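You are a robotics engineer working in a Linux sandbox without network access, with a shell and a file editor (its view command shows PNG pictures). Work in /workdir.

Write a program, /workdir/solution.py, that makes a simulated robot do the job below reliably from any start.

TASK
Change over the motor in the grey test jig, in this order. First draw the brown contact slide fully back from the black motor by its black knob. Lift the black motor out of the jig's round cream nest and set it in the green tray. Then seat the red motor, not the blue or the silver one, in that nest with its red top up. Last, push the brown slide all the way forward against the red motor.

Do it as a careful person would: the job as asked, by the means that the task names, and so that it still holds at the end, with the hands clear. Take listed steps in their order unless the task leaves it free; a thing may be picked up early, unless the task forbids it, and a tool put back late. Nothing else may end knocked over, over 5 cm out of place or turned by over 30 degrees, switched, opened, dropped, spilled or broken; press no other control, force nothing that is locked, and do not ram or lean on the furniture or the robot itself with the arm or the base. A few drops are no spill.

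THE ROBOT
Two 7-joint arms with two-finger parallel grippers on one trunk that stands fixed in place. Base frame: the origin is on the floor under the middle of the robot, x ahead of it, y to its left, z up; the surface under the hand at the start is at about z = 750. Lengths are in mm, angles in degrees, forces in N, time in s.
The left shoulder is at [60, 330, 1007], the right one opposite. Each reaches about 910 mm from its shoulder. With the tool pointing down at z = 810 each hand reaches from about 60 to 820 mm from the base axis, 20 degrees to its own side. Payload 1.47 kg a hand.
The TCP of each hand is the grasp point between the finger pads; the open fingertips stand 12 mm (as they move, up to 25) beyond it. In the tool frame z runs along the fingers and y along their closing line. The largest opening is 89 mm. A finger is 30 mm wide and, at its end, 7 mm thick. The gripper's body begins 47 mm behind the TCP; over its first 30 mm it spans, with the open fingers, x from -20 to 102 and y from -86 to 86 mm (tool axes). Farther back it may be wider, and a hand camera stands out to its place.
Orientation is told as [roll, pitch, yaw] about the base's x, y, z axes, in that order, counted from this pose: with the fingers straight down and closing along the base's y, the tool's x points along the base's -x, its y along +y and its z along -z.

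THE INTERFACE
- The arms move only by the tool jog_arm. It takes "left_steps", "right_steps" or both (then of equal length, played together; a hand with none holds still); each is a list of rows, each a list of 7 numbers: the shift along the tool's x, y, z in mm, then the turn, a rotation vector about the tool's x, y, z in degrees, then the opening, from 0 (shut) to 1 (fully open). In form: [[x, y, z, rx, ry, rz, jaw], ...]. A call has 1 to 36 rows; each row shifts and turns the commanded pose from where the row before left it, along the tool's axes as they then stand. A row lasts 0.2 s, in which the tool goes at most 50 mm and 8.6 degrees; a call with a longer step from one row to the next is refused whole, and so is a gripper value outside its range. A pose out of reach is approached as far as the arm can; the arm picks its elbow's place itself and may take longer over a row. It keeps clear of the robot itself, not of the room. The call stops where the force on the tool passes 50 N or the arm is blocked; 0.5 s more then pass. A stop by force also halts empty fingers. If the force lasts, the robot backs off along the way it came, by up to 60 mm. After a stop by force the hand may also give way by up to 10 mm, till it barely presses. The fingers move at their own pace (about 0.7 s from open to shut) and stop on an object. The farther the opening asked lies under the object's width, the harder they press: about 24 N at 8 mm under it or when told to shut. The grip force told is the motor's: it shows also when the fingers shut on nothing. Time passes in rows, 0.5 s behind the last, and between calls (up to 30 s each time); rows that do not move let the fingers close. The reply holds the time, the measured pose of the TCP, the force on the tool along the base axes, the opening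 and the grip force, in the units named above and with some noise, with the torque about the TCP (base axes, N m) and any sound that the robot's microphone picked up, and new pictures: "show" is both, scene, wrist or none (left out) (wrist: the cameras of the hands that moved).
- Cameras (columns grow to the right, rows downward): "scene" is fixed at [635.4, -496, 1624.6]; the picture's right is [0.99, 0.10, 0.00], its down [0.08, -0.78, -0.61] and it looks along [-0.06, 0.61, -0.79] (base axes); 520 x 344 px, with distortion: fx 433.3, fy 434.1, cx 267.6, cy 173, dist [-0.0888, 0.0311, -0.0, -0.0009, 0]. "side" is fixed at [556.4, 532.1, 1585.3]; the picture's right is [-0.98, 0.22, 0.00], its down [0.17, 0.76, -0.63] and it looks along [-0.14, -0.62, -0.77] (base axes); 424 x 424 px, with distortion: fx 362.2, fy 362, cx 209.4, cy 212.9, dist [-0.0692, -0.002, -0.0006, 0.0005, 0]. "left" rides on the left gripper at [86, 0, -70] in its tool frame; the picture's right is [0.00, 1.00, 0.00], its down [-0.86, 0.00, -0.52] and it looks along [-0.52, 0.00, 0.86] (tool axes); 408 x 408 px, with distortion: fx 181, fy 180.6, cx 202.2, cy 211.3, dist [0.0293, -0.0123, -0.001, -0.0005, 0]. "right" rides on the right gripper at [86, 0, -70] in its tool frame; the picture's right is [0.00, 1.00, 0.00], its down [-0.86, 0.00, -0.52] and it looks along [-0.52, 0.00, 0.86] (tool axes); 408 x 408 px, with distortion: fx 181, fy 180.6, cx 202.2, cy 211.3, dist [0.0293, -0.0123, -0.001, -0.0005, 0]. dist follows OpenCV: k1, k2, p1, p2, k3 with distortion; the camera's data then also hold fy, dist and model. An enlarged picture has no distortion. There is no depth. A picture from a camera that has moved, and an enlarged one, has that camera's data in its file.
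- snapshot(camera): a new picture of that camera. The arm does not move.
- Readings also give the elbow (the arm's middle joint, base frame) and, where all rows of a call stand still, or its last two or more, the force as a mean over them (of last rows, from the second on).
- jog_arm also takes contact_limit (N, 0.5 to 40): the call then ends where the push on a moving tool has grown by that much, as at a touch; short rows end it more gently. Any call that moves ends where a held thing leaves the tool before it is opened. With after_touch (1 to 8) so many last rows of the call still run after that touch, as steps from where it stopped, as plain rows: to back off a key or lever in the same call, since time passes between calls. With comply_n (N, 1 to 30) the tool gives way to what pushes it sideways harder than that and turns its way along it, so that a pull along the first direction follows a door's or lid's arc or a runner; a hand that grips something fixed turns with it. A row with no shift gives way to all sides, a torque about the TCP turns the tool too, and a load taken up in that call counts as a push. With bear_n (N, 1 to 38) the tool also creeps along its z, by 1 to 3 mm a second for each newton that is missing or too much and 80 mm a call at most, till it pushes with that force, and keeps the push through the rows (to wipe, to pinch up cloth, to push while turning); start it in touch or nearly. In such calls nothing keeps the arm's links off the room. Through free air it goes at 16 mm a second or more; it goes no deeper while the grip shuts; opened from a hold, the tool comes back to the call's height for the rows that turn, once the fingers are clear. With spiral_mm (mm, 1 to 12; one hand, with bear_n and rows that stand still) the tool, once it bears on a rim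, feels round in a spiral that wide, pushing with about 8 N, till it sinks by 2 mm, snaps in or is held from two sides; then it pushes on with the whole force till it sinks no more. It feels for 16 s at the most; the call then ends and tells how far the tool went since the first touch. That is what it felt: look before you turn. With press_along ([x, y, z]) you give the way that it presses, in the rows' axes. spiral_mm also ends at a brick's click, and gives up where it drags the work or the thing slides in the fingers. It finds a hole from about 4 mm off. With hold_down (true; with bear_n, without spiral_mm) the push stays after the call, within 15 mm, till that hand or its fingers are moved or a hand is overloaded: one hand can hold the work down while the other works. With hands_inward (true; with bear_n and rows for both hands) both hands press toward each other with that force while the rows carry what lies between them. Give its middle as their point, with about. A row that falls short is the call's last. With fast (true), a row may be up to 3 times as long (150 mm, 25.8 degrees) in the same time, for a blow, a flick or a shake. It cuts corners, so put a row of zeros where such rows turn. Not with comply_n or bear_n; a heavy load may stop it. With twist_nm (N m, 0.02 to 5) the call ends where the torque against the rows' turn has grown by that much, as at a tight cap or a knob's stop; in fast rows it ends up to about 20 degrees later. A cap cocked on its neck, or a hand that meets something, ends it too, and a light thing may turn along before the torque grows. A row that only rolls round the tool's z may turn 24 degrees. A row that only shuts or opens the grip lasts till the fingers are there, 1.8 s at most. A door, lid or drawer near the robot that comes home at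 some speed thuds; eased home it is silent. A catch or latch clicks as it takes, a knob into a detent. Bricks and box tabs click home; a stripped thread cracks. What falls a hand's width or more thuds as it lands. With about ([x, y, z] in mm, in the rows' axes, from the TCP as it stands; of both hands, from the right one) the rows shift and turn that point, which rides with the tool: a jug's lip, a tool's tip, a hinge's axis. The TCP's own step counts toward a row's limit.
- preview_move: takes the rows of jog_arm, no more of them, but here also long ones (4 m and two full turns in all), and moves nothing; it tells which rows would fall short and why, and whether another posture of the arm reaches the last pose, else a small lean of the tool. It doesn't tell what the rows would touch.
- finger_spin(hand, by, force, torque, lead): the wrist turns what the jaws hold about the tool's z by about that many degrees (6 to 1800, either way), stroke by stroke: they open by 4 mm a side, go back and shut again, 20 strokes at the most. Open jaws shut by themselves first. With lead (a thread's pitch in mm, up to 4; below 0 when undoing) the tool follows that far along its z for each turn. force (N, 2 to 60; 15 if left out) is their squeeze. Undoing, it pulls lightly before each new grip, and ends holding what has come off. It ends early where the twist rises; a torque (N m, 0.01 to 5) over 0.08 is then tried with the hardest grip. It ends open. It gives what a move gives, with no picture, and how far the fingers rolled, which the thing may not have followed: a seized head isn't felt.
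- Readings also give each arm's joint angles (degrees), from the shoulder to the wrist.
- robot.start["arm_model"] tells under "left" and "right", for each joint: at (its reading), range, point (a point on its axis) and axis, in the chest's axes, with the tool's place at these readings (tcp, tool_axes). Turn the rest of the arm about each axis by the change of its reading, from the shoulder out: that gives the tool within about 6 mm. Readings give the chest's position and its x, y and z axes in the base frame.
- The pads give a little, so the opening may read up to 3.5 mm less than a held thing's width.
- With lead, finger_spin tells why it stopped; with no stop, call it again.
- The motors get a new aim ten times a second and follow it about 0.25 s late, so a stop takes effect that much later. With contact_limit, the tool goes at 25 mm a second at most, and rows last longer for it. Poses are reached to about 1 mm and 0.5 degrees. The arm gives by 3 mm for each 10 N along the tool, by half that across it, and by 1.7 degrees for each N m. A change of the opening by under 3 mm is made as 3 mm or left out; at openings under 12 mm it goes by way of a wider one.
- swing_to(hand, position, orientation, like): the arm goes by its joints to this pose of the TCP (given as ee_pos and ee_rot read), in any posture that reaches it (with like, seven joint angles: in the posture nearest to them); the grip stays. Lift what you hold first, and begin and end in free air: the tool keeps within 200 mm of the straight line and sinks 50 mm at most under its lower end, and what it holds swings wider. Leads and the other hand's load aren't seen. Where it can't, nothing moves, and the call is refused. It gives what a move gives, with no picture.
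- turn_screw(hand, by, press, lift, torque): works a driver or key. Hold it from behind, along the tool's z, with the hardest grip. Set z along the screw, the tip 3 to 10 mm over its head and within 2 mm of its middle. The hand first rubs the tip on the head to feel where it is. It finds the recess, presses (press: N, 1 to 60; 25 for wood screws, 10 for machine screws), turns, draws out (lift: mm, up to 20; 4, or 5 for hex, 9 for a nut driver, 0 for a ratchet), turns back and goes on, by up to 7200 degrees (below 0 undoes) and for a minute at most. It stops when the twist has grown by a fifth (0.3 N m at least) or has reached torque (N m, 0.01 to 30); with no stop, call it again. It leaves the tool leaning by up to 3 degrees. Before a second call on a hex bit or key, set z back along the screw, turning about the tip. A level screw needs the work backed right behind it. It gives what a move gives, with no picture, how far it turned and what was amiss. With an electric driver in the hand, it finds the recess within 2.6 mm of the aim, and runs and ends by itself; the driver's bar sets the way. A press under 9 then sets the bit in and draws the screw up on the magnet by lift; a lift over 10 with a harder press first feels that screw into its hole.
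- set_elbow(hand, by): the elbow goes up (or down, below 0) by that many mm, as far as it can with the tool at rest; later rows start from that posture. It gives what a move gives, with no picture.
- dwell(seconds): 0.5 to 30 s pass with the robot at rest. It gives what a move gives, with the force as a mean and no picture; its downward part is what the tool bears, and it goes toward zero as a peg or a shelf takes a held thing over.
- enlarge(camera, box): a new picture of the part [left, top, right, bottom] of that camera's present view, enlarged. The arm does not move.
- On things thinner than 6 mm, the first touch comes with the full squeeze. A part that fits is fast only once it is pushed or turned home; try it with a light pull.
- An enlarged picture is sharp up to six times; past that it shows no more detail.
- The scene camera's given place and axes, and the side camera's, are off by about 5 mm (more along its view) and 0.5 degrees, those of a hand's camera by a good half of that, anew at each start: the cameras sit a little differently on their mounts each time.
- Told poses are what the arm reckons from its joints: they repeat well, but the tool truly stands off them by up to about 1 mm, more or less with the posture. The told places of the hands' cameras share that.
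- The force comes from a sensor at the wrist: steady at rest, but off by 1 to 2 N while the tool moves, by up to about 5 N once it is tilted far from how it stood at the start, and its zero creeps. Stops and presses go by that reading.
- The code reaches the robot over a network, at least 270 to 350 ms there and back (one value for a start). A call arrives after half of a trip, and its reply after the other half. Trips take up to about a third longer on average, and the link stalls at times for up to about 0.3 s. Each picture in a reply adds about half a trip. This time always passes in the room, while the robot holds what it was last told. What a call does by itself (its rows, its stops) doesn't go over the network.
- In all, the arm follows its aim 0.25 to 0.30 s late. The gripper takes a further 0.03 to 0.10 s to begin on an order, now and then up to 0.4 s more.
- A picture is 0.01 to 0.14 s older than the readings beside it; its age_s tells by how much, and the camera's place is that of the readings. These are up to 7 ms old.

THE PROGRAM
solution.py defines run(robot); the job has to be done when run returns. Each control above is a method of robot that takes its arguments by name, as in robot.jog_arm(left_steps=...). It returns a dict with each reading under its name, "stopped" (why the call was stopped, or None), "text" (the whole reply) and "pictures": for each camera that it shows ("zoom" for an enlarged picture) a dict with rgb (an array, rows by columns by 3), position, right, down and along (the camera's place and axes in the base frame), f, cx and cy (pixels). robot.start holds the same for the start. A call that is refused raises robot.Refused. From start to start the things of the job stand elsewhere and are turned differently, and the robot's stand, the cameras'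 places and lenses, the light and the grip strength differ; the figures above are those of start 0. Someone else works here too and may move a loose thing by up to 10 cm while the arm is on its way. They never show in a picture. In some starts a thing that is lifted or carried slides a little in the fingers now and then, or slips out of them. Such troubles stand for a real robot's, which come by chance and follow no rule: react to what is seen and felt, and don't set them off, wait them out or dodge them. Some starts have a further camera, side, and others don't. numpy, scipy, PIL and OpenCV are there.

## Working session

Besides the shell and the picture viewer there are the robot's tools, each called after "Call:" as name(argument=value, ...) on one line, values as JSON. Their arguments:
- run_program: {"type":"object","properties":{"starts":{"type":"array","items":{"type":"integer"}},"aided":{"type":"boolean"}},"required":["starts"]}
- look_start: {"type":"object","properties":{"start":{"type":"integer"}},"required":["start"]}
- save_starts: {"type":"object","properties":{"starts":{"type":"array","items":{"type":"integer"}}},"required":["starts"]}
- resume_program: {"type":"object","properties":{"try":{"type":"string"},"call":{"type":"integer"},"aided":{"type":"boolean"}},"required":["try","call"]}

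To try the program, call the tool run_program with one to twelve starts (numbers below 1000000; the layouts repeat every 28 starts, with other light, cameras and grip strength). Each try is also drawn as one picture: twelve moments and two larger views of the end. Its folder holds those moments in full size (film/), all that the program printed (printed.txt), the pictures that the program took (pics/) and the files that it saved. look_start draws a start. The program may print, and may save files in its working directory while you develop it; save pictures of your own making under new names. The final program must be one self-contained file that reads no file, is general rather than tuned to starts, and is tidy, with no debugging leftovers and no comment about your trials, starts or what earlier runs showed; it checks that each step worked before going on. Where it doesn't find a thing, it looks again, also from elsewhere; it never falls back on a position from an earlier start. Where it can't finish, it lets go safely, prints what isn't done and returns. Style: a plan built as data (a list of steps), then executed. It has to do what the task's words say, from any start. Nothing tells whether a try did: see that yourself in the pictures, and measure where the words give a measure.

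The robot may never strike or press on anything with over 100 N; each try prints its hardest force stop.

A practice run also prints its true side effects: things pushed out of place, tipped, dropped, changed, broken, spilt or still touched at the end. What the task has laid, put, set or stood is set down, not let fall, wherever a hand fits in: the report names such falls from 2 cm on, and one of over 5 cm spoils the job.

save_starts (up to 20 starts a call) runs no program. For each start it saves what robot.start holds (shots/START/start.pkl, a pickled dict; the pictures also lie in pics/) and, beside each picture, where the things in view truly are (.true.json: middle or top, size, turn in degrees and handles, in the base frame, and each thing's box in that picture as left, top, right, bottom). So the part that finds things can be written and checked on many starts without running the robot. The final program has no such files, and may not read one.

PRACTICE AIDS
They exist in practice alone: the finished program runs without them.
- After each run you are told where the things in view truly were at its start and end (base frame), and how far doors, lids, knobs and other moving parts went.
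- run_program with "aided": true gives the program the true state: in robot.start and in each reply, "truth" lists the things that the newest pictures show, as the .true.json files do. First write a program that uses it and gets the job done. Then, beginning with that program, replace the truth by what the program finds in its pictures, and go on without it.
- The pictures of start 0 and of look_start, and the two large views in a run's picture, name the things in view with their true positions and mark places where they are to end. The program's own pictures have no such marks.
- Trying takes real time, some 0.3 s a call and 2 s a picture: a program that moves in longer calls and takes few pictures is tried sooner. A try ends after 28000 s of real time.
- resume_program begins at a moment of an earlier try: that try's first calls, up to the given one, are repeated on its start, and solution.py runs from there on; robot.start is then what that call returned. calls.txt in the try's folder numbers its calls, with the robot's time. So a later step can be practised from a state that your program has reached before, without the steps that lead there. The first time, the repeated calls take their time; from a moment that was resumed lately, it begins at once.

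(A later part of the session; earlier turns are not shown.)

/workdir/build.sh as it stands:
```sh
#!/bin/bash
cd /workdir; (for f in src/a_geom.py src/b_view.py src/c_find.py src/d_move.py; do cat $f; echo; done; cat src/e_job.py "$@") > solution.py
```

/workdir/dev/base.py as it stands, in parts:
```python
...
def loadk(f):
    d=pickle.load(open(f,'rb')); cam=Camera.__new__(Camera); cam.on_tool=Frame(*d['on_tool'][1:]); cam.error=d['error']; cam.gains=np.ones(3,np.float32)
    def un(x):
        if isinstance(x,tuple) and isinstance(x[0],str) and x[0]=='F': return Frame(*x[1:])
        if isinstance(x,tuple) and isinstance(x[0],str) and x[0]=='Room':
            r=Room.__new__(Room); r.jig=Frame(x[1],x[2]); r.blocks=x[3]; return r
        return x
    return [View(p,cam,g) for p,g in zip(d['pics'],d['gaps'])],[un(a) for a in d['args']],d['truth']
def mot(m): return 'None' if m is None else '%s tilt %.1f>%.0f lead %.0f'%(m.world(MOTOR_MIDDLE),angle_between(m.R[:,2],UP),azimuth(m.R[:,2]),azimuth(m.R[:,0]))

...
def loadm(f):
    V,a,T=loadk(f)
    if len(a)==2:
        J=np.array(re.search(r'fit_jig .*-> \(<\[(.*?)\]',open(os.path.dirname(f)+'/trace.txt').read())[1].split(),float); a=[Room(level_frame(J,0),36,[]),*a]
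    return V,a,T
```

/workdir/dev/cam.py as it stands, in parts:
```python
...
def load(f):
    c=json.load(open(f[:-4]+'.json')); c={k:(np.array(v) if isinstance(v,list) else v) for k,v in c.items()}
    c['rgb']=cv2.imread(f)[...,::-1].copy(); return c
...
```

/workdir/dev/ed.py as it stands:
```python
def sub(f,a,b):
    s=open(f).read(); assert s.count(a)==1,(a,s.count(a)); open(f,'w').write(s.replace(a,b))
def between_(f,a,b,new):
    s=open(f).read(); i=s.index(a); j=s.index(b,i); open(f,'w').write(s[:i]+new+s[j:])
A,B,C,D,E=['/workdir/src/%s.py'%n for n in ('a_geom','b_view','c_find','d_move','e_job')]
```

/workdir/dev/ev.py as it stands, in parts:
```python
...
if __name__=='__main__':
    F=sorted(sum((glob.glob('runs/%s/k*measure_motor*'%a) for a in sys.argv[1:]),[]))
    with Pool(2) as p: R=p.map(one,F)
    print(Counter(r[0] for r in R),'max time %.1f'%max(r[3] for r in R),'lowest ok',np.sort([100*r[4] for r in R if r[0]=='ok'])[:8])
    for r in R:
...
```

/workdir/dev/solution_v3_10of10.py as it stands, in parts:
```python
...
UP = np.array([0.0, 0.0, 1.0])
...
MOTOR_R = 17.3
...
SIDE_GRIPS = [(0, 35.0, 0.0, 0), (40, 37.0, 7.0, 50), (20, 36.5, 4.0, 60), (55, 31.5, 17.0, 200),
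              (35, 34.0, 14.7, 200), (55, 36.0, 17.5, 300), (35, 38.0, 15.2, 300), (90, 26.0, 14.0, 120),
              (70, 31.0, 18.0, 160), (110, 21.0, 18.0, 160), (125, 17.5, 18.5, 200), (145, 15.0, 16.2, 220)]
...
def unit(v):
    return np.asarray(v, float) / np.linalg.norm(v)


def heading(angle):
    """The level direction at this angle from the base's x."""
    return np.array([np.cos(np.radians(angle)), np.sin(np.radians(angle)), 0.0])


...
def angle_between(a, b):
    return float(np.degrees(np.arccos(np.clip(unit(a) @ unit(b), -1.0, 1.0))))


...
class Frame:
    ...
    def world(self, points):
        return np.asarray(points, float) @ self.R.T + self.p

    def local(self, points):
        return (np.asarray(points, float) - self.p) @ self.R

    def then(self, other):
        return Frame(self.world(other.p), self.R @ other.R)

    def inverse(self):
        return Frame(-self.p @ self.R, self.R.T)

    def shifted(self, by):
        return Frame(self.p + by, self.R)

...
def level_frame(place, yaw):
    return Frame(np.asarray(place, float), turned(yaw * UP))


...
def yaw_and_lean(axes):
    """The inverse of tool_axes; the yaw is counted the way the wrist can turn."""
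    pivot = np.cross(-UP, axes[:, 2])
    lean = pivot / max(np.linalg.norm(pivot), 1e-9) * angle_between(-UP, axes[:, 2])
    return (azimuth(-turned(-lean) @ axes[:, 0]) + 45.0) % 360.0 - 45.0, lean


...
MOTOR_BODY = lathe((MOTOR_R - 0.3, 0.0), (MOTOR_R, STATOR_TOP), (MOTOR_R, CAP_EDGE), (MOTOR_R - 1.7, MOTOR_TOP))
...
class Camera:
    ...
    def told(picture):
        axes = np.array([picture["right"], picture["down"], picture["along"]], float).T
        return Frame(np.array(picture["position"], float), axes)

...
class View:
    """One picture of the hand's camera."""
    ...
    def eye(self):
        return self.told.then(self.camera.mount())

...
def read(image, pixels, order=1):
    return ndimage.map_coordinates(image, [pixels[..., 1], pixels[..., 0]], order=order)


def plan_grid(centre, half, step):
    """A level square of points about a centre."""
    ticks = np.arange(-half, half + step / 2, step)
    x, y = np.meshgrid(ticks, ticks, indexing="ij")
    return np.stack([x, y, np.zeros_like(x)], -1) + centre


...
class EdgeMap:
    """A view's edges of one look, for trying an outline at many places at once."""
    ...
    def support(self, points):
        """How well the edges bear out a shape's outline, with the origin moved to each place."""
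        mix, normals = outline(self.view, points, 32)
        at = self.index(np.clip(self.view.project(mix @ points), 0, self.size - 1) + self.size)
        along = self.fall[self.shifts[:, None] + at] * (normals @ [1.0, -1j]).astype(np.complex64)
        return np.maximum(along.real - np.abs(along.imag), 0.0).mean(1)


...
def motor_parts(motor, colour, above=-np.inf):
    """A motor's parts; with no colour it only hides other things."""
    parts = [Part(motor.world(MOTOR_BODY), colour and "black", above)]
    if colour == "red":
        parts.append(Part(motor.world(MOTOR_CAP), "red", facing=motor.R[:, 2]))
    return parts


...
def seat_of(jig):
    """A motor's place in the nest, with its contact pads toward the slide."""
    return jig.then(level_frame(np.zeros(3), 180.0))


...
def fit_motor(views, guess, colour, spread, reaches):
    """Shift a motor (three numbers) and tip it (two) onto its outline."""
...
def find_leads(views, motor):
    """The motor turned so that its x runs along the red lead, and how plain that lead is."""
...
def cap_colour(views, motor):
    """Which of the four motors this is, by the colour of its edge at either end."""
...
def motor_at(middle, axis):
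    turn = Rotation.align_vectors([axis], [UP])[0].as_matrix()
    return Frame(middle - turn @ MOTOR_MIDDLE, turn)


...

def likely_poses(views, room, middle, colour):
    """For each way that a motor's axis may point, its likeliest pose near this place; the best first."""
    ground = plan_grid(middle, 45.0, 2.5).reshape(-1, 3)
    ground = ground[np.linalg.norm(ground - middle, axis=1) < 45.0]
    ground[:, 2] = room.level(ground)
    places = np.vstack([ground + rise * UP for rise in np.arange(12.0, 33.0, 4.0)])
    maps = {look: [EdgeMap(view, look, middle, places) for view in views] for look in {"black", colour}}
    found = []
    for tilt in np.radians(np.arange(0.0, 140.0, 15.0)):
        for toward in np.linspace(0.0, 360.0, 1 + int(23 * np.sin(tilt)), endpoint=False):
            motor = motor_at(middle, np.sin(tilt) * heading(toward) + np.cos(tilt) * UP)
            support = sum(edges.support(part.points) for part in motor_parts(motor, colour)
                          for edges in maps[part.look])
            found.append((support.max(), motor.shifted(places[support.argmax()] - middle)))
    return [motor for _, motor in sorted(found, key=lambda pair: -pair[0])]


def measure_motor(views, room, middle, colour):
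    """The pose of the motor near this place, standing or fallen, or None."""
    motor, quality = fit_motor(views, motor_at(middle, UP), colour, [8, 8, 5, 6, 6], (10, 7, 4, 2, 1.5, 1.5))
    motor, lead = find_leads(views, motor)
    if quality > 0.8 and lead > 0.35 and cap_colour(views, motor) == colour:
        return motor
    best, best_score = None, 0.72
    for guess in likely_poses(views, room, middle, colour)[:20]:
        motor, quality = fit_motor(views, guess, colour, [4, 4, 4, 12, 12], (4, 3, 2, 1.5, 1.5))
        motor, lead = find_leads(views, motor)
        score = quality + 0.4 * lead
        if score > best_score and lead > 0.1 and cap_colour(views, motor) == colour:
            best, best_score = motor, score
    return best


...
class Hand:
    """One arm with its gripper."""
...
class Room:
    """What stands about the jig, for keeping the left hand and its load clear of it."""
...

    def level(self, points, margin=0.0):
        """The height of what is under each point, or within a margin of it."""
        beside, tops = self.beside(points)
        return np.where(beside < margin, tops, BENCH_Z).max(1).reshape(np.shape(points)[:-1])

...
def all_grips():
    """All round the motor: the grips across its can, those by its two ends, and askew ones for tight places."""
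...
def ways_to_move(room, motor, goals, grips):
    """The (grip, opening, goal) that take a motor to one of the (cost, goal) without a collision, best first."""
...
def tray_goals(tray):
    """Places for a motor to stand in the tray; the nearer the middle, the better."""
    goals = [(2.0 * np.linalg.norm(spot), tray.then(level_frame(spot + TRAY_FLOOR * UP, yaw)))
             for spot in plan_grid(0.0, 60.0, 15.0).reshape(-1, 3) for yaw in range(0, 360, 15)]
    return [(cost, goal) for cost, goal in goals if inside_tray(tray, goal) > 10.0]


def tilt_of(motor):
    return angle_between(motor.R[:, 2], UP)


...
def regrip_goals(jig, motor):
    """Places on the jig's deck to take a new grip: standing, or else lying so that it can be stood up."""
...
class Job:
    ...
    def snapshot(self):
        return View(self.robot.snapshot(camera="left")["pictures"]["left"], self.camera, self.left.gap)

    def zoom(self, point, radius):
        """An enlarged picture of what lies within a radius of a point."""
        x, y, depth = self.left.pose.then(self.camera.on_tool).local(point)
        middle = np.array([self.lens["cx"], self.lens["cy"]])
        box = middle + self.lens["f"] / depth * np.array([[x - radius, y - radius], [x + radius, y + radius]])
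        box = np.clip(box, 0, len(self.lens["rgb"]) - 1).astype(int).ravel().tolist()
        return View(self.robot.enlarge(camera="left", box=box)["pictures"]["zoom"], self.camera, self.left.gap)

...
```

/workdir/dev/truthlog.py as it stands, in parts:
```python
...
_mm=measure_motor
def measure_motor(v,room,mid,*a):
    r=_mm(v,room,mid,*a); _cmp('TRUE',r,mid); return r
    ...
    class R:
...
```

Call:
run_program(starts=[7063], aided=true)

```text
start 7063: the program ran to its end; ended at 234 s after 104 calls; force stops 0; side effects: none; picture: runs/026_start7063/film.png
truly, at the start (base frame, mm): run test jig contact slide middle [565.0, -30.0, 815.0], slid to 36.0 (shut 0.0, open 36.0); nutless brushless motor middle [546.0, 20.0, 802.0], turned -90.0 degrees; tested motor tray top [835.0, 175.0, 754.0], turned 0.0 degrees; nutless brushless motor middle [416.0, 185.0, 758.0], turned -96.0 degrees; run test jig nest top [565.0, 20.0, 797.0], turned -90.0 degrees; motor rotor middle [435.0, 183.0, 774.0], turned to 0.0 degrees (shut 0.0, open 360.0); motor rotor middle [524.0, 179.0, 774.0], turned to 0.0 degrees (shut 0.0, open 360.0); motor rotor middle [522.0, 242.0, 774.0], turned to 0.0 degrees (shut 0.0, open 360.0); untested motor tray middle [460.0, 212.0, 757.0], turned -90.0 degrees; run test jig throttle dial middle [460.0, -140.0, 798.0], turned to 0.0 degrees (shut 0.0, open 150.0); nutless brushless motor middle [505.0, 177.0, 758.0], turned -85.0 degrees; nutless brushless motor middle [503.0, 242.0, 758.0], turned -91.0 degrees; motor rotor middle [565.0, 20.0, 817.0], turned to 0.0 degrees (shut 0.0, open 360.0); motor tray pack middle [508.0, 450.0, 715.0], turned -90.0 degrees; spare test lead middle [767.0, -210.0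, 1117.0], turned -90.0 degrees; spare test lead middle [767.0, -240.0, 1107.0], turned -90.0 degrees
truly, at the end (base frame, mm): run test jig contact slide middle [565.0, -30.0, 815.0], slid to 36.0 (shut 0.0, open 36.0); nutless brushless motor middle [815.0, 173.0, 759.0], turned -76.0 degrees; tested motor tray top [835.0, 175.0, 754.0], turned 0.0 degrees; nutless brushless motor middle [546.0, 20.0, 802.0], turned -91.0 degrees; run test jig nest top [565.0, 20.0, 797.0], turned -90.0 degrees; untested motor tray middle [460.0, 212.0, 757.0], turned -90.0 degrees; motor rotor middle [522.0, 242.0, 774.0], turned to -0.0 degrees (shut 0.0, open 360.0); motor rotor middle [524.0, 179.0, 774.0], turned to 0.0 degrees (shut 0.0, open 360.0); nutless brushless motor middle [503.0, 242.0, 758.0], turned -91.0 degrees; nutless brushless motor middle [505.0, 177.0, 758.0], turned -85.0 degrees; clip lead middle [382.0, -347.0, 729.0]; motor tray pack middle [508.0, 450.0, 715.0], turned -90.0 degrees; clip lead middle [371.0, -332.0, 726.0]; motor rotor middle [565.0, 20.0, 817.0], turned to -0.5 degrees (shut 0.0, open 360.0); clip lead middle [362.0, -320.0, 725.0]; run test jig throttle dial middle [460.0, -140.0, 798.0], turned to 0.0 degrees (shut 0.0, open 150.0)
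truly, parts that move: run test jig contact slide slides from 0 (shut) to 36 (open) mm: 36 at the start, -0 to 36 on the way, 36 at the end; motor rotor turns from 0 (shut) to 360 (open) degrees: 0 at the start, 0 to 0.3 on the way, 0.3 at the end; motor rotor turns from 0 (shut) to 360 (open) degrees: 0 at the start, 0 to 0 on the way, 0 at the end; motor rotor turns from 0 (shut) to 360 (open) degrees: 0 at the start, 0 to 0 on the way, -0 at the end; run test jig throttle dial turns from 0 (shut) to 150 (open) degrees: 0 at the start, 0 to 0 on the way, 0 at the end; motor rotor turns from 0 (shut) to 360 (open) degrees: 0 at the start, -0.5 to 0 on the way, -0.5 at the end; motor rotor turns from 0 (shut) to 360 (open) degrees: 0 at the start, 0 to 0 on the way, 0 at the end; motor rotor turns from 0 (shut) to 360 (open) degrees: 0 at the start, 0 to 0 on the way, 0 at the end
Done: find the jig
Done: draw the slide back
Done: set the black motor in the green tray
Done: seat the red motor in the nest
Done: push the slide forward
Done: take the hands clear
```

```bash
cd /workdir && ls runs/025_start7063/pics | grep png | head -40 | tr '\n' ' '; cat runs/025_start7063/pics/$(ls runs/025_start7063/pics | grep json | sed -n 20p); python - <<'EOF'
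import glob,cv2,numpy as np
F=sorted(glob.glob('/workdir/runs/025_start7063/pics/*.png'))[14:38]
ims=[]
for f in F:
    im=cv2.resize(cv2.imread(f),(250,250),interpolation=cv2.INTER_AREA); cv2.putText(im,f.split('/')[-1][:-4],(3,14),0,0.45,(0,255,255),1); ims.append(im)
cv2.imwrite('/workdir/dev/m.png',np.vstack([np.hstack(ims[i:i+6]) for i in range(0,24,6)]))
EOF
```

```text
000_left.png 000_right.png 000_scene.png 000_side.png 004_left.png 006_zoom.png 009_zoom.png 011_zoom.png 029_zoom.png 032_zoom.png 034_left.png 037_zoom.png 041_zoom.png 043_zoom.png 050_zoom.png 062_left.png 064_zoom.png 067_zoom.png 069_zoom.png 072_left.png 074_left.png 077_zoom.png 079_zoom.png 082_zoom.png 084_zoom.png 087_zoom.png 089_zoom.png 092_zoom.png 095_zoom.png 099_zoom.png 102_left.png 105_left.png 109_zoom.png 112_zoom.png 116_zoom.png 119_zoom.png 123_zoom.png 126_zoom.png 132_zoom.png 137_left.png {"position": [629.9, 121.8, 995.2], "right": [0.0495, -0.9679, 0.2466], "down": [-0.9954, -0.0277, 0.091], "along": [-0.0812, -0.25, -0.9649], "f": 181.0, "cx": 202.2, "cy": 211.3, "fy": 180.6, "dist": [0.0293, -0.0123, -0.001, -0.0005, 0], "model": "radial", "age_s": 0.029}
```

View /workdir/dev/m.png

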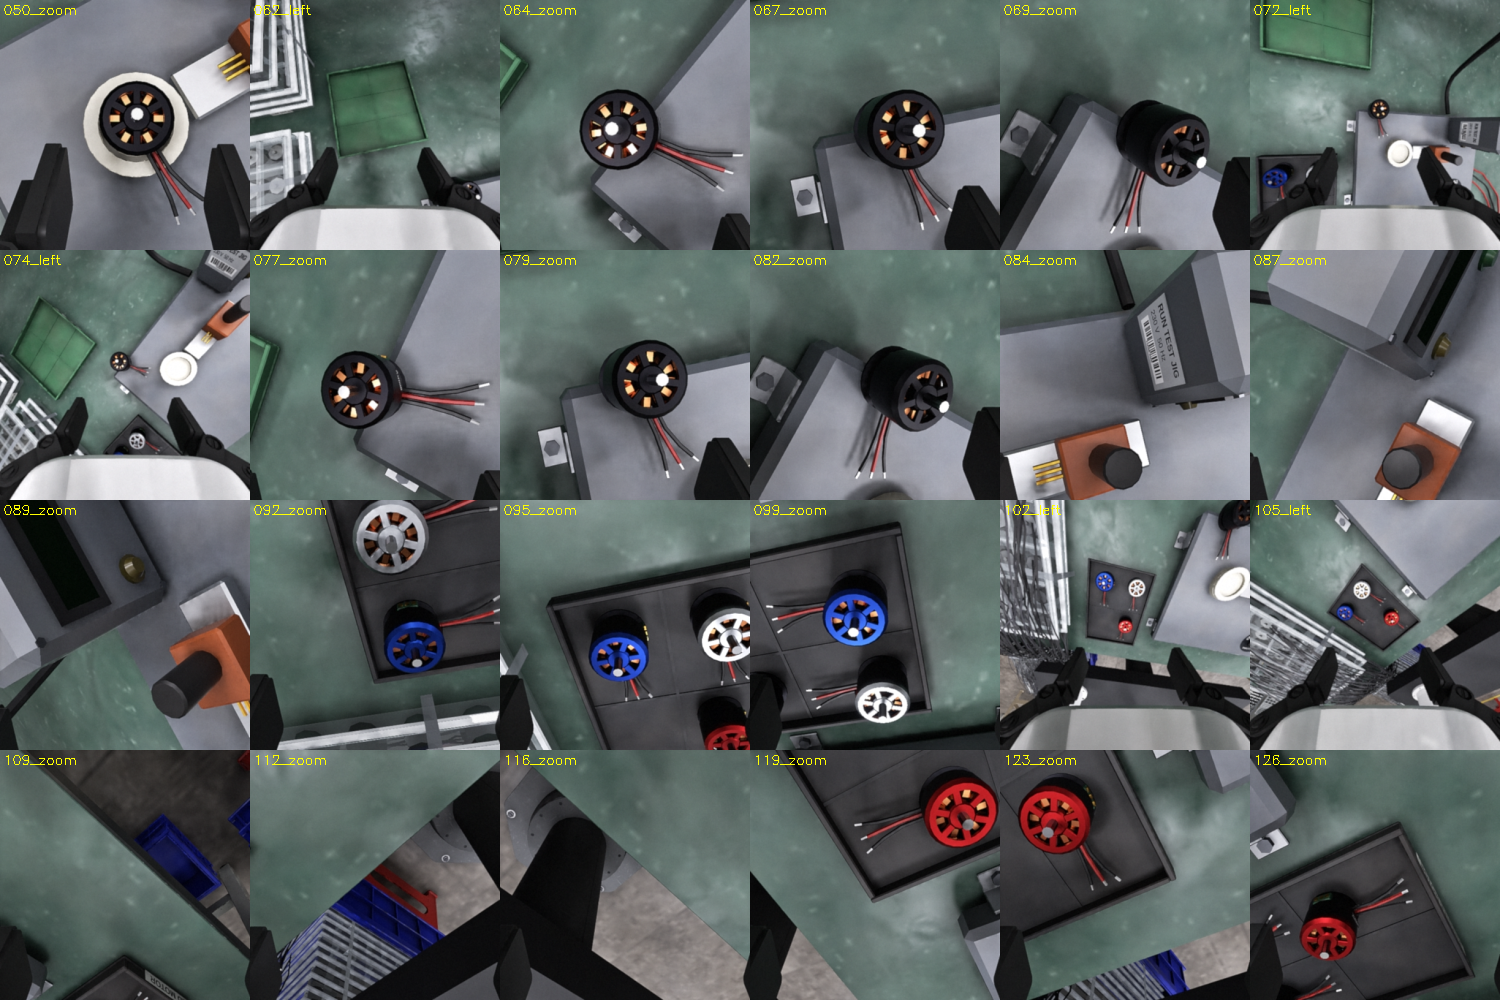

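```bash
cd /workdir && cat > dev/p30.py <<'EOF'
exec(open('/workdir/dev/base.py').read())
from PIL import Image
V0,a0,_=loadk(sorted(glob.glob('runs/026_start7063/k*measure_motor*'))[0]); CAM=V0[0].camera; JIG=a0[0].jig
def view(n,d='025_start7063',gap=88.9):
    f=glob.glob('runs/%s/pics/%03d_*.png'%(d,n))[0]; p=json.load(open(f[:-4]+'.json')); p['rgb']=np.array(Image.open(f).convert('RGB')); return View(p,CAM,gap)
def aim(V):
    A=np.zeros((3,3));b=np.zeros(3)
    for v in V:
        t=v.told.then(CAM.on_tool.inverse()); c=(np.array(v.rgb.shape[1::-1])/2-v.centre)/v.f; d=unit(v.told.R@np.r_[c,1]); P=np.eye(3)-np.outer(d,d); A+=P; b+=P@v.told.p
    return np.linalg.solve(A,b)
Z=[int(f.split('/')[-1][:3]) for f in sorted(glob.glob('runs/025_start7063/pics/*zoom.png'))]
if __name__=='__main__':
    print(Z)
    room=Room(JIG,36,[])
    for ns in ([64,67,69],[77,79,82],[119,123,126]):
        V=[view(n) for n in ns]; mid=aim(V); print(ns,mid,JIG.local(mid),mot(measure_motor(V,room,mid,'black')))
        m,q=fit_motor(V,motor_at(mid,UP),'black',[8,8,5,6,6],(10,7,4,2,1.5,1.5)); m,l=find_leads(V,m); print('  first',mot(m),'%.2f %.2f'%(q,l),cap_colour(V,m))
        for g in likely_poses(V,room,mid,'black')[:20]:
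            m,q=fit_motor(V,g,'black',[4,4,4,12,12],(4,3,2,1.5,1.5)); m,l=find_leads(V,m)
            if q+.4*l>.55: print('  ',mot(m),'%.2f %.2f'%(q,l),cap_colour(V,m))
EOF
python dev/p30.py
```

```text
[6, 9, 11, 29, 32, 37, 41, 43, 50, 64, 67, 69, 77, 79, 82, 84, 87, 89, 92, 95, 99, 109, 112, 116, 119, 123, 126, 132, 139, 143, 146, 156, 159, 161, 164, 167, 170, 173, 176, 178, 186, 188, 190, 194, 197, 200, 205, 215, 218, 221, 231, 233, 237, 240, 242, 244, 248, 250, 252, 260, 262, 264, 266, 269, 273, 276, 279, 282, 292, 295, 297, 302, 315, 317, 319, 323, 326, 330, 335, 345, 349, 352, 357, 366, 370, 373, 376, 379, 382, 386, 420, 423, 426, 429, 433, 435, 439, 450, 452, 455, 469, 472]
[64, 67, 69] [651.2  67.5 767.4] [ 86.4  47.4 -29. ] [649.5  72.3 799.5] tilt 3.0>-90 lead -162
  first [649.9  68.4 766.1] tilt 1.3>59 lead -171 0.30 0.19 black
   [652.3  69.4 800.6] tilt 27.5>134 lead -172 0.46 0.27 black
   [651.5  70.9 799.7] tilt 11.8>156 lead -166 0.68 0.40 black
   [647.3  68.8 800.4] tilt 155.5>-125 lead -162 0.52 0.20 black
   [649.5  72.3 799.5] tilt 3.0>-90 lead -162 0.87 0.62 black
[77, 79, 82] [650.8  64.9 770. ] [ 86.   44.8 -26.4] None
  first [649.9  68.6 776. ] tilt 3.1>109 lead -159 0.33 0.17 black
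   [650.1  69.7 800.9] tilt 30.7>97 lead -174 0.47 0.45 black
   [649.9  70.  801.4] tilt 34.7>93 lead -175 0.47 0.40 black
   [649.2  71.9 799.1] tilt 81.7>101 lead -172 0.52 0.28 black
   [652.1  66.5 796.1] tilt 143.4>-33 lead -165 0.38 0.46 black
[119, 123, 126] [384.7 163.5 768.9] [-180.   143.7  -27.5] None
  first [388.5 166.5 754.6] tilt 3.5>-158 lead 26 0.32 0.48 black
   [387.3 160.3 759.8] tilt 88.0>-88 lead 5 0.41 0.43 black
   [386.4 165.7 760.4] tilt 62.7>179 lead 25 0.41 0.38 black
   [388.  165.4 762.9] tilt 81.7>-177 lead 133 0.45 0.27 black
   [385.7 163.9 756.4] tilt 70.9>-81 lead 18 0.43 0.49 black
   [387.5 166.4 760. ] tilt 86.9>-178 lead 95 0.51 0.18 black
   [386.8 167.3 759. ] tilt 103.3>91 lead 23 0.46 0.27 black
   [385.9 163.9 756.9] tilt 70.4>-81 lead 18 0.42 0.50 black
   [385.8 163.9 756.5] tilt 70.8>-82 lead 18 0.45 0.49 black
   [385.9 164.5 757. ] tilt 110.1>97 lead 32 0.45 0.30 black
   [386.7 166.8 758.9] tilt 77.3>-88 lead 10 0.44 0.60 black
```

```bash
cd /workdir && for r in $(ls runs | cut -c1-3 | uniq); do echo -n "$r:$(ls runs/${r}_*/k*measure_motor* 2>/dev/null | wc -l) "; done; echo; cat > dev/ev2.py <<'EOF'
_n=__name__; __name__='x'; exec(open('/workdir/dev/p30.py').read()); __name__=_n
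from multiprocessing import Pool
from collections import Counter
TRI=[[64,67,69],[77,79,82],[84,87,89],[92,95,99],[109,112,116],[119,123,126],[139,143,146],[156,159,161],[164,167,170],[173,176,178],[186,188,190],[194,197,200],[215,218,221],[231,233,237],[240,242,244],[248,250,252],[260,262,264],[266,269,273],[276,279,282],[292,295,297]]
def case(f):
    if isinstance(f,list):
        V=[view(n) for n in f]; room=Room(JIG,36,[np.array(p) for p in [(435,183,769),(524,179,769),(522,242,769)]])
        return V,room,aim(V),'black',[dict(centre=np.array([649.5,72.1,804.5]),axis=[0,0,1])],'7063:%d'%f[0]
    V,(room,mid,col),T=loadm(f)
    if not T: return None
    c=[t for t in T if t['name']=='motor rotor']
    def other(t):
        l=room.jig.local(t['centre'])[:2]
        return min(np.linalg.norm(l-p) for p in [(-43,222),(-41,159)]+[(-130,163)]*(col=='black'))<5 or (col=='red' and l[0]>150)
    return V,room,mid,col,[t for t in c if not other(t)],f.split('/')[1][:3]+'*'+f.split('start')[1].split('_')[0].replace('/',':')
def one(a):
    f,seed=a; C_=case(f)
    if C_ is None: return ('notruth',)
    V,room,mid,col,c,name=C_
    if seed: mid=mid+np.random.default_rng(seed*7919+int(abs(mid[0])*100)).uniform(-2,2,3)
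    t0=time.time(); m=measure_motor(V,room,mid,col); dt=time.time()-t0
    t=min(c,key=lambda t:np.linalg.norm(t['centre']-mid)) if c else None
    d=np.linalg.norm((t['centre']-5*np.array(t['axis'])-mid)[:2]) if t else 999
    if m is None: return ('none-ok' if d>42 else 'MISS',name,'%.0f'%d,dt,0,0)
    q,l=fit_motor(V,m,col,[1,1,1,2,2],(1.5,))[1],find_leads(V,m)[1]
    if t is None: return ('FALSE',name,'%.2f %.2f'%(q,l),dt,q,l)
    e=np.linalg.norm(m.world(20*UP)-t['centre']); a=angle_between(m.R[:,2],t['axis'])
    return ('ok' if e<3 and a<8 else 'WRONG',name,'%s d%.0f e%.1f a%.0f q%.2f l%.2f'%(col,d,e,a,q,l),dt,q,l)
if __name__=='__main__':
    if os.environ.get('X'): exec(open(os.environ['X']).read())
    F=sorted(sum((glob.glob('runs/%s/k*measure_motor*'%a) for a in sys.argv[2:]),[]))+TRI
    with Pool(2) as p: R=[r for r in p.map(one,[(f,int(sys.argv[1])) for f in F],1) if len(r)>1]
    print(Counter(r[0] for r in R),'max time %.1f'%max(r[3] for r in R))
    for r in sorted([r for r in R if r[0]=='ok'],key=lambda r:r[4])[:8]: print('  low',*r[1:3])
    for r in R:
        if r[0].isupper(): print(*r[:3])
EOF
export OMP_NUM_THREADS=1; time python dev/ev2.py 0 '009*' '010*' '011*' '012*' '015*' '024*345'
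```

```text
003:0 004:0 005:0 006:0 007:12 008:32 009:0 010:72 011:33 012:154 013:44 014:0 015:75 016:27 017:0 018:0 019:0 020:8 021:0 022:0 023:2 024:24 025:0 026:4 
Counter({'ok': 241, 'none-ok': 116, 'WRONG': 3, 'MISS': 1}) max time 3.7
  low 012*319:k119 black d25 e1.2 a0 q0.65 l0.28
  low 012*310:k20 red d33 e1.0 a3 q0.69 l0.47
  low 012*319:k63 black d4 e1.0 a1 q0.69 l0.59
  low 010*201:k21 red d22 e1.6 a6 q0.71 l0.37
  low 010*200:k31 red d3 e1.9 a1 q0.71 l0.37
  low 015*312:k14 red d3 e1.0 a3 q0.71 l0.58
  low 012*319:k08 black d4 e0.9 a1 q0.72 l0.59
  low 012*310:k26 red d38 e0.6 a1 q0.72 l0.20
WRONG 010*200:k29 red d52 e4.0 a13 q0.67 l0.52
WRONG 010*203:k15 black d102 e108.3 a129 q0.55 l0.65
WRONG 010*203:k27 black d111 e108.7 a125 q0.53 l0.77
MISS 7063:77 7
real	3m32.895s
user	6m56.931s
sys	0m4.309s
```

```bash
cd /workdir && cat > dev/p31.py <<'EOF'
_n=__name__; __name__='x'; exec(open('/workdir/dev/ev2.py').read()); __name__=_n
for tri in TRI:
    V,room,mid,col,c,name=case(tri); print(name,mid,'%.0f'%np.linalg.norm((mid-c[0]['centre'])[:2]))
V,room,mid,col,c,name=case([77,79,82])
L=likely_poses(V,room,mid,'black')
for i,m in enumerate(L):
    if tilt_of(m)<20: print(i,mot(m))
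true=np.array([649.5,72.3,799.5])
for dz in (-4,-2,0,2,4):
    pl=plan_grid(true+dz*UP,3,1.).reshape(-1,3); s=sum(EdgeMap(v,'black',mid,pl).support(motor_at(mid,UP).world(MOTOR_BODY)) for v in V); s2=sum(EdgeMap(v,'black',true,pl).support(motor_at(true,UP).world(MOTOR_BODY)) for v in V); print(dz,'%.2f %.2f'%(s.max(),s2.max()))
EOF
python dev/p31.py
```

```text
7063:64 [651.2  67.5 767.4] 5
7063:77 [650.8  64.9 770. ] 7
7063:84 [ 606.2 -100.5  804.6] 178
7063:92 [535.6 229.5 770.1] 194
7063:109 [302.1  90.2 769.3] 348
7063:119 [384.7 163.5 768.9] 280
7063:139 [386.8 166.5 759. ] 279
7063:156 [301.6 291.4 769.8] 411
7063:164 [236.6 226.2 769.5] 441
7063:173 [296.7  89.1 769.5] 353
7063:186 [302.3  90.5 770. ] 348
7063:194 [384.8 160.6 769.9] 279
7063:215 [386.7 166.8 759.7] 279
7063:231 [301.7 294.  769.9] 413
7063:240 [296.7  88.9 769.8] 353
7063:248 [237.  226.2 769.8] 440
7063:260 [302.5  90.5 769.8] 347
7063:266 [539.7 163.  770.1] 143
7063:276 [384.8 170.4 769.7] 282
7063:292 [645.   67.5 804.5] 6
41 [648.3  74.9 808.4] tilt 15.0>180 lead 0
47 [650.8  62.4 782. ] tilt 0.0>0 lead 0
48 [648.3  72.4 804.4] tilt 15.0>120 lead 1
50 [650.8  62.4 782. ] tilt 15.0>-60 lead 1
52 [645.8  69.9 796.4] tilt 15.0>-120 lead -1
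83 [645.8  72.4 812.4] tilt 15.0>60 lead -1
89 [648.3  74.9 808.4] tilt 15.0>0 lead 0
-4 1.00 1.73
-2 1.02 2.00
0 1.04 2.02
2 1.14 1.96
4 1.15 1.66
```

```bash
cd /workdir && cat > /tmp/e2.py <<'EOF'
exec(open('dev/ed.py').read())
between_(C,'def likely_poses','def measure_motor','''def likely_poses(views, room, middle, colour):
    """For each surface near this place and each way that a motor may point, its likeliest pose; the best first."""
    ground = plan_grid(0.0, 45.0, 2.5).reshape(-1, 3)
    ground = ground[np.linalg.norm(ground, axis=1) < 45.0] + middle * [1, 1, 0]
    levels = room.level(ground)
    axes = [np.sin(tilt) * heading(toward) + np.cos(tilt) * UP for tilt in np.radians(np.arange(0.0, 140.0, 15.0))
            for toward in np.linspace(0.0, 360.0, 1 + int(23 * np.sin(tilt)), endpoint=False)]
    found = []
    for level in np.unique(levels):
        origin = np.r_[middle[:2], level + 20.0]
        places = np.vstack([ground[levels == level] + z * UP for z in level + np.arange(12.0, 33.0, 4.0)])
        maps = {look: [EdgeMap(view, look, origin, places) for view in views] for look in {"black", colour}}
        for motor in (motor_at(origin, axis) for axis in axes):
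            support = sum(edges.support(part.points) for part in motor_parts(motor, colour)
                          for edges in maps[part.look])
            found.append((support.max(), motor.shifted(places[support.argmax()] - origin)))
    return [motor for _, motor in sorted(found, key=lambda pair: -pair[0])]


''')
sub(C,'''        if score > best_score and lead > 0.1 and''','''        if score > best_score and quality > 0.58 and lead > 0.1 and''')
sub(D,'def level(self, points, margin=0.0):','def level(self, points, margin=MOTOR_R / 2):')
EOF
python /tmp/e2.py; grep -n "\.level(" src/*.py; export OMP_NUM_THREADS=1; time python dev/ev2.py 0 '010*' '011*' '012*' '015*' '024*345'
```

```text
src/c_find.py:162:    level = room.level(grid)
src/c_find.py:175:    levels = room.level(ground)
src/d_move.py:125:        level = np.maximum(self.level(points, margin), BENCH_Z + TRAY_RIM)
src/e_job.py:212:        self.motors[colour] = np.r_[middle[:2], self.room(colour).level(middle) + MOTOR_R]
Counter({'ok': 242, 'none-ok': 118, 'WRONG': 1}) max time 3.4
  low 010*201:k21 red d22 e1.3 a1 q0.65 l0.65
  low 012*319:k119 black d25 e1.2 a0 q0.66 l0.28
  low 012*310:k20 red d33 e1.0 a3 q0.69 l0.47
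  low 012*319:k63 black d4 e1.0 a1 q0.69 l0.59
  low 010*200:k31 red d3 e1.9 a1 q0.71 l0.37
  low 015*312:k14 red d3 e1.0 a3 q0.71 l0.58
  low 012*319:k08 black d4 e0.9 a1 q0.72 l0.59
  low 012*310:k26 red d38 e0.6 a1 q0.72 l0.20
WRONG 010*200:k29 red d52 e4.0 a13 q0.68 l0.50
real	3m30.790s
user	6m49.802s
sys	0m6.967s
```

```bash
cd /workdir && python - <<'EOF'
import glob,cv2,numpy as np
F=[f for f in sorted(glob.glob('/workdir/runs/025_start7063/pics/*zoom.png')) if 335<=int(f.split('/')[-1][:3])<=455]
ims=[]
for f in F:
    im=cv2.resize(cv2.imread(f),(230,230),interpolation=cv2.INTER_AREA); cv2.putText(im,f.split('/')[-1][:-4],(3,14),0,0.45,(0,255,255),1); ims.append(im)
ims+=[ims[0]*0]*(24-len(ims))
cv2.imwrite('/workdir/dev/m.png',np.vstack([np.hstack(ims[i:i+6]) for i in range(0,24,6)]))
EOF
```

```text
(no output)
```

View /workdir/dev/m.png

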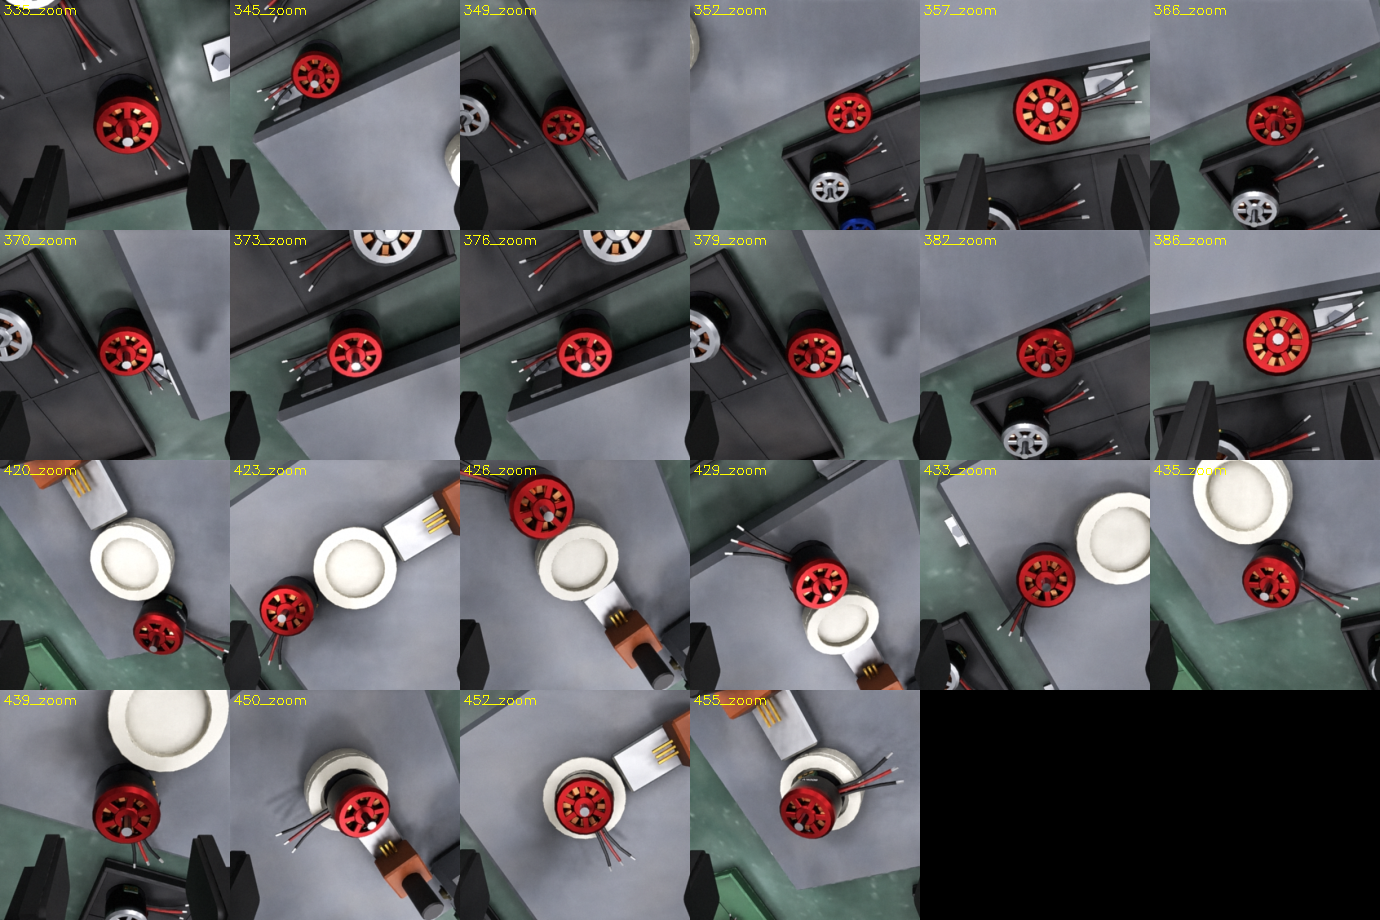

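```bash
cd /workdir && sed -n '335,371p' runs/025_start7063/calls.txt | tr '\n' ';'; cat > dev/t3.py <<'EOF'

def run(robot):
    h=Hand(robot,'left'); np.set_printoptions(precision=1,suppress=True)
    r=robot.snapshot(camera='left'); T=r['truth']; T=T['things'] if isinstance(T,dict) else T
    print(h.pose.p,yaw_and_lean(h.pose.R),h.gap)
    for t in T:
        if t['name']=='motor rotor' and np.linalg.norm(t['centre']-h.pose.p)<70: print(t['centre'],t['axis'],h.pose.local(t['centre']))
    Image=__import__('PIL.Image').Image; Image.fromarray(np.asarray(r['pictures']['left']['rgb'],np.uint8)).save('held.png')
EOF
./build.sh dev/t3.py
```

```text
335 698.8 s preview_move;336 700.3 s jog_arm;337 703.1 s jog_arm;338 703.4 s enlarge;339 707.2 s jog_arm;340 708.7 s jog_arm;341 711.5 s jog_arm;342 715.2 s jog_arm;343 716.4 s jog_arm;344 718.1 s jog_arm;345 719.6 s jog_arm;346 721.0 s jog_arm;347 723.2 s jog_arm;348 724.6 s jog_arm;349 726.0 s jog_arm;350 727.9 s jog_arm;351 729.4 s jog_arm;352 730.8 s jog_arm;353 733.1 s jog_arm;354 734.5 s jog_arm;355 736.0 s jog_arm;356 738.0 s jog_arm;357 739.5 s jog_arm;358 740.9 s jog_arm;359 743.1 s jog_arm;360 744.6 s jog_arm;361 746.2 s jog_arm;362 748.1 s jog_arm;363 749.6 s jog_arm;364 751.0 s jog_arm;365 753.0 s jog_arm;366 754.3 s jog_arm;367 756.3 s jog_arm;368 759.2 s jog_arm;369 760.6 s jog_arm;370 760.9 s enlarge;371 762.2 s set_elbow;
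```

Call:
resume_program(try="025_start7063", call=342, aided=true)

```text
start 7063: the program ran to its end; ended at 716 s after 1 calls; force stops 0; side effects: test motor rotor is still touched; picture: runs/027_start7063/film.png
truly, at the start (base frame, mm): run test jig contact slide middle [565.0, -30.0, 815.0], slid to 36.0 (shut 0.0, open 36.0); nutless brushless motor middle [546.0, 20.0, 802.0], turned -90.0 degrees; tested motor tray top [835.0, 175.0, 754.0], turned 0.0 degrees; nutless brushless motor middle [416.0, 185.0, 758.0], turned -96.0 degrees; run test jig nest top [565.0, 20.0, 797.0], turned -90.0 degrees; motor rotor middle [435.0, 183.0, 774.0], turned to 0.0 degrees (shut 0.0, open 360.0); motor rotor middle [524.0, 179.0, 774.0], turned to 0.0 degrees (shut 0.0, open 360.0); motor rotor middle [522.0, 242.0, 774.0], turned to 0.0 degrees (shut 0.0, open 360.0); untested motor tray middle [460.0, 212.0, 757.0], turned -90.0 degrees; run test jig throttle dial middle [460.0, -140.0, 798.0], turned to 0.0 degrees (shut 0.0, open 150.0); nutless brushless motor middle [505.0, 177.0, 758.0], turned -85.0 degrees; nutless brushless motor middle [503.0, 242.0, 758.0], turned -91.0 degrees; motor rotor middle [565.0, 20.0, 817.0], turned to 0.0 degrees (shut 0.0, open 360.0); motor tray pack middle [508.0, 450.0, 715.0], turned -90.0 degrees; spare test lead middle [767.0, -210.0, 1117.0], turned -90.0 degrees; spare test lead middle [767.0, -240.0, 1107.0], turned -90.0 degrees
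truly, at the end (base frame, mm): run test jig contact slide middle [565.0, -66.0, 815.0], slid to -0.0 (shut 0.0, open 36.0); nutless brushless motor middle [817.0, 169.0, 759.0], turned -61.0 degrees; tested motor tray top [835.0, 175.0, 754.0], turned 0.0 degrees; nutless brushless motor middle [561.0, 59.0, 830.0], turned -172.0 degrees; run test jig nest top [565.0, 20.0, 797.0], turned -90.0 degrees; motor rotor middle [570.0, 37.0, 825.0], turned to 71.9 degrees (shut 0.0, open 360.0); motor rotor middle [524.0, 187.0, 774.0], turned to -0.0 degrees (shut 0.0, open 360.0); nutless brushless motor middle [505.0, 185.0, 758.0], turned -85.0 degrees; run test jig throttle dial middle [460.0, -140.0, 798.0], turned to 0.0 degrees (shut 0.0, open 150.0); motor rotor middle [524.0, 250.0, 774.0], turned to 0.0 degrees (shut 0.0, open 360.0); untested motor tray middle [461.0, 220.0, 757.0], turned -90.0 degrees; nutless brushless motor middle [505.0, 250.0, 758.0], turned -91.0 degrees; motor rotor middle [833.0, 178.0, 774.0], turned to 26.1 degrees (shut 0.0, open 360.0); tested motor tray middle [835.0, 175.0, 757.0], turned 0.0 degrees; clip lead middle [382.0, -347.0, 729.0]; clip lead middle [371.0, -332.0, 726.0]
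truly, parts that move: run test jig contact slide slides from 0 (shut) to 36 (open) mm: 36 at the start, -0 to 36 on the way, -0 at the end; motor rotor turns from 0 (shut) to 360 (open) degrees: 0 at the start, 0 to 0.1 on the way, 0.1 at the end; motor rotor turns from 0 (shut) to 360 (open) degrees: 0 at the start, 0 to 0 on the way, -0 at the end; motor rotor turns from 0 (shut) to 360 (open) degrees: 0 at the start, 0 to 0 on the way, -0 at the end; run test jig throttle dial turns from 0 (shut) to 150 (open) degrees: 0 at the start, 0 to 0 on the way, 0 at the end; motor rotor turns from 0 (shut) to 360 (open) degrees: 0 at the start, 0 to 0 on the way, -0 at the end; motor rotor turns from 0 (shut) to 360 (open) degrees: -0.1 at the start, -0.1 to -0.1 on the way, -0.1 at the end; motor rotor turns from 0 (shut) to 360 (open) degrees: 24.5 at the start, 24.5 to 24.5 on the way, 24.5 at the end
[569.2  36.1 853.8] (75.00000000000001, array([-33.7,   9. ,   0. ])) 33.9
[570.0, 37.0, 825.0] [-0.24, -0.88, 0.41] [-17.4  -0.5  23. ]
```

```bash
cd /workdir && cat > dev/p32.py <<'EOF'
exec(open('/workdir/dev/base.py').read())
from collections import Counter
from multiprocessing import Pool
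if len(sys.argv)>1: SIDE_GRIPS+=eval(sys.argv[1])
G=all_grips()
def one(seed):
    rng=np.random.default_rng(seed); n=np.array([rng.choice([515,565,615]),rng.choice([-30,20]),797.]); jig=level_frame(n,0)
    room=Room(jig,36,[n+[-43,222,-28],n+[-41,159,-28]])
    if seed%2:
        m=level_frame(n+[rng.uniform(-110,-50),rng.uniform(103,112),-47],174+rng.uniform(-40,3)); goals=[(20.0*abs(y),seat_of(jig).then(level_frame(np.zeros(3),y))) for y in (0,-10,10)]
    else:
        m=level_frame(n+[rng.uniform(99,110),rng.uniform(-20,50),-47],rng.choice([-1,1])*rng.uniform(50,88)); goals=tray_goals(level_frame(n*[0,1,0]+[830,rng.uniform(0,150),750],20))
    w=next(ways_to_move(room,m,goals+regrip_goals(jig,m),G),None)
    if w is None: return seed%2,None
    g=w[0]; return seed%2,round(angle_between(g.R[:,2],-UP)),round(g.p[2]),round(np.hypot(*g.p[:2])),any(w[2] is x for _,x in goals)
with Pool(2) as p: print(sorted(Counter(p.map(one,range(80))).items(),key=str))
EOF
export OMP_NUM_THREADS=1; python dev/p32.py;  python dev/p32.py '[(0,35.,7.,40)]'; python dev/p32.py '[(0,35.,7.,40),(20,35.,10.,90)]'
```

```text
[((0, 0, 35, 0, False), 10), ((0, 0, 35, 0, True), 3), ((0, 20, 36, 4, True), 7), ((0, None), 20), ((1, 0, 35, 0, True), 15), ((1, 35, 38, 15, True), 3), ((1, None), 22)]
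[((0, 0, 35, 0, False), 9), ((0, 0, 35, 0, True), 3), ((0, 0, 35, 7, False), 5), ((0, 0, 35, 7, True), 3), ((0, 20, 36, 4, True), 7), ((0, None), 13), ((1, 0, 35, 0, True), 15), ((1, 0, 35, 7, True), 25)]
[((0, 0, 35, 0, False), 9), ((0, 0, 35, 0, True), 3), ((0, 0, 35, 7, False), 5), ((0, 0, 35, 7, True), 3), ((0, 20, 36, 4, True), 7), ((0, None), 13), ((1, 0, 35, 0, True), 15), ((1, 0, 35, 7, True), 25)]
```

```bash
cd /workdir && export OMP_NUM_THREADS=1; python dev/p32.py '[(0,35.,7.,40),(20,36.5,-3.,100),(40,37.,-3.,130)]'; cat dev/p19.py
```

```text
[((0, 0, 35, 7, False), 4), ((0, 20, 36, 3, True), 14), ((0, 20, 36, 4, True), 4), ((0, 20, 37, 3, True), 3), ((0, 40, 37, 3, True), 13), ((0, None), 2), ((1, 0, 35, 0, True), 15), ((1, 0, 35, 7, True), 25)]
exec(open('/workdir/dev/base.py').read())
from multiprocessing import Pool
from collections import Counter
mode=sys.argv[1]
if 'a' in mode: SIDE_GRIPS+= [(90,33.,14.,330),(70,37.,18.,360)]
G=all_grips()
if 'n' in mode:
    G=Grips(Frame(np.r_[G.tools.p,G.tools.p],np.r_[G.tools.R,G.tools.R]),np.r_[G.openings,G.openings-8],np.r_[G.costs,G.costs+150])
def one(i):
    rng=np.random.default_rng(i); n=np.array([rng.choice([515,565,615]),rng.choice([-80,-30,20]),797.]); J=level_frame(n,0)
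    room=Room(J,36,[n+[-41,159,-28],n+[-43,222,-28]])
    side=i%2; stand=rng.random()<.25
    for _ in range(999):
        p=J.world([rng.uniform(100,150),rng.uniform(-20,60),-47] if side else [rng.uniform(-140,-50),rng.uniform(105,150),-44])
        if stand: m=level_frame(p,rng.uniform(0,360))
        else:
            ax=heading(rng.uniform(0,360)); roll=rng.uniform(-110,110)
            x=turned(ax*roll)@UP; R=np.c_[x,np.cross(ax,x),ax]; m=Frame(p+MOTOR_R*UP-R@MOTOR_MIDDLE,R)
        if room.clearance(m.world(MOTOR_POINTS)+UP)>0: break
    t=time.time()
    w=next(ways_to_move(room,m,[(0,seat_of(J))][side:]+regrip_goals(J,m),G),None)
    t=time.time()-t
    if w is None: return side,stand,'none',n[0],J.local(m.world(MOTOR_MIDDLE)),azimuth(m.R[:,2]),t
    return side,stand,('stand' if w[2].R[2,2]>.9 else 'lay'),n[0],0,0,t
with Pool(2) as p: R=p.map(one,range(120))
print(mode,sorted(Counter(r[:3] for r in R).items()),'t',np.mean([r[-1] for r in R]))
for r in R:
    if r[2]=='none': print('  ',r[0],r[1],r[3],r[4],'%.0f'%r[5])
```

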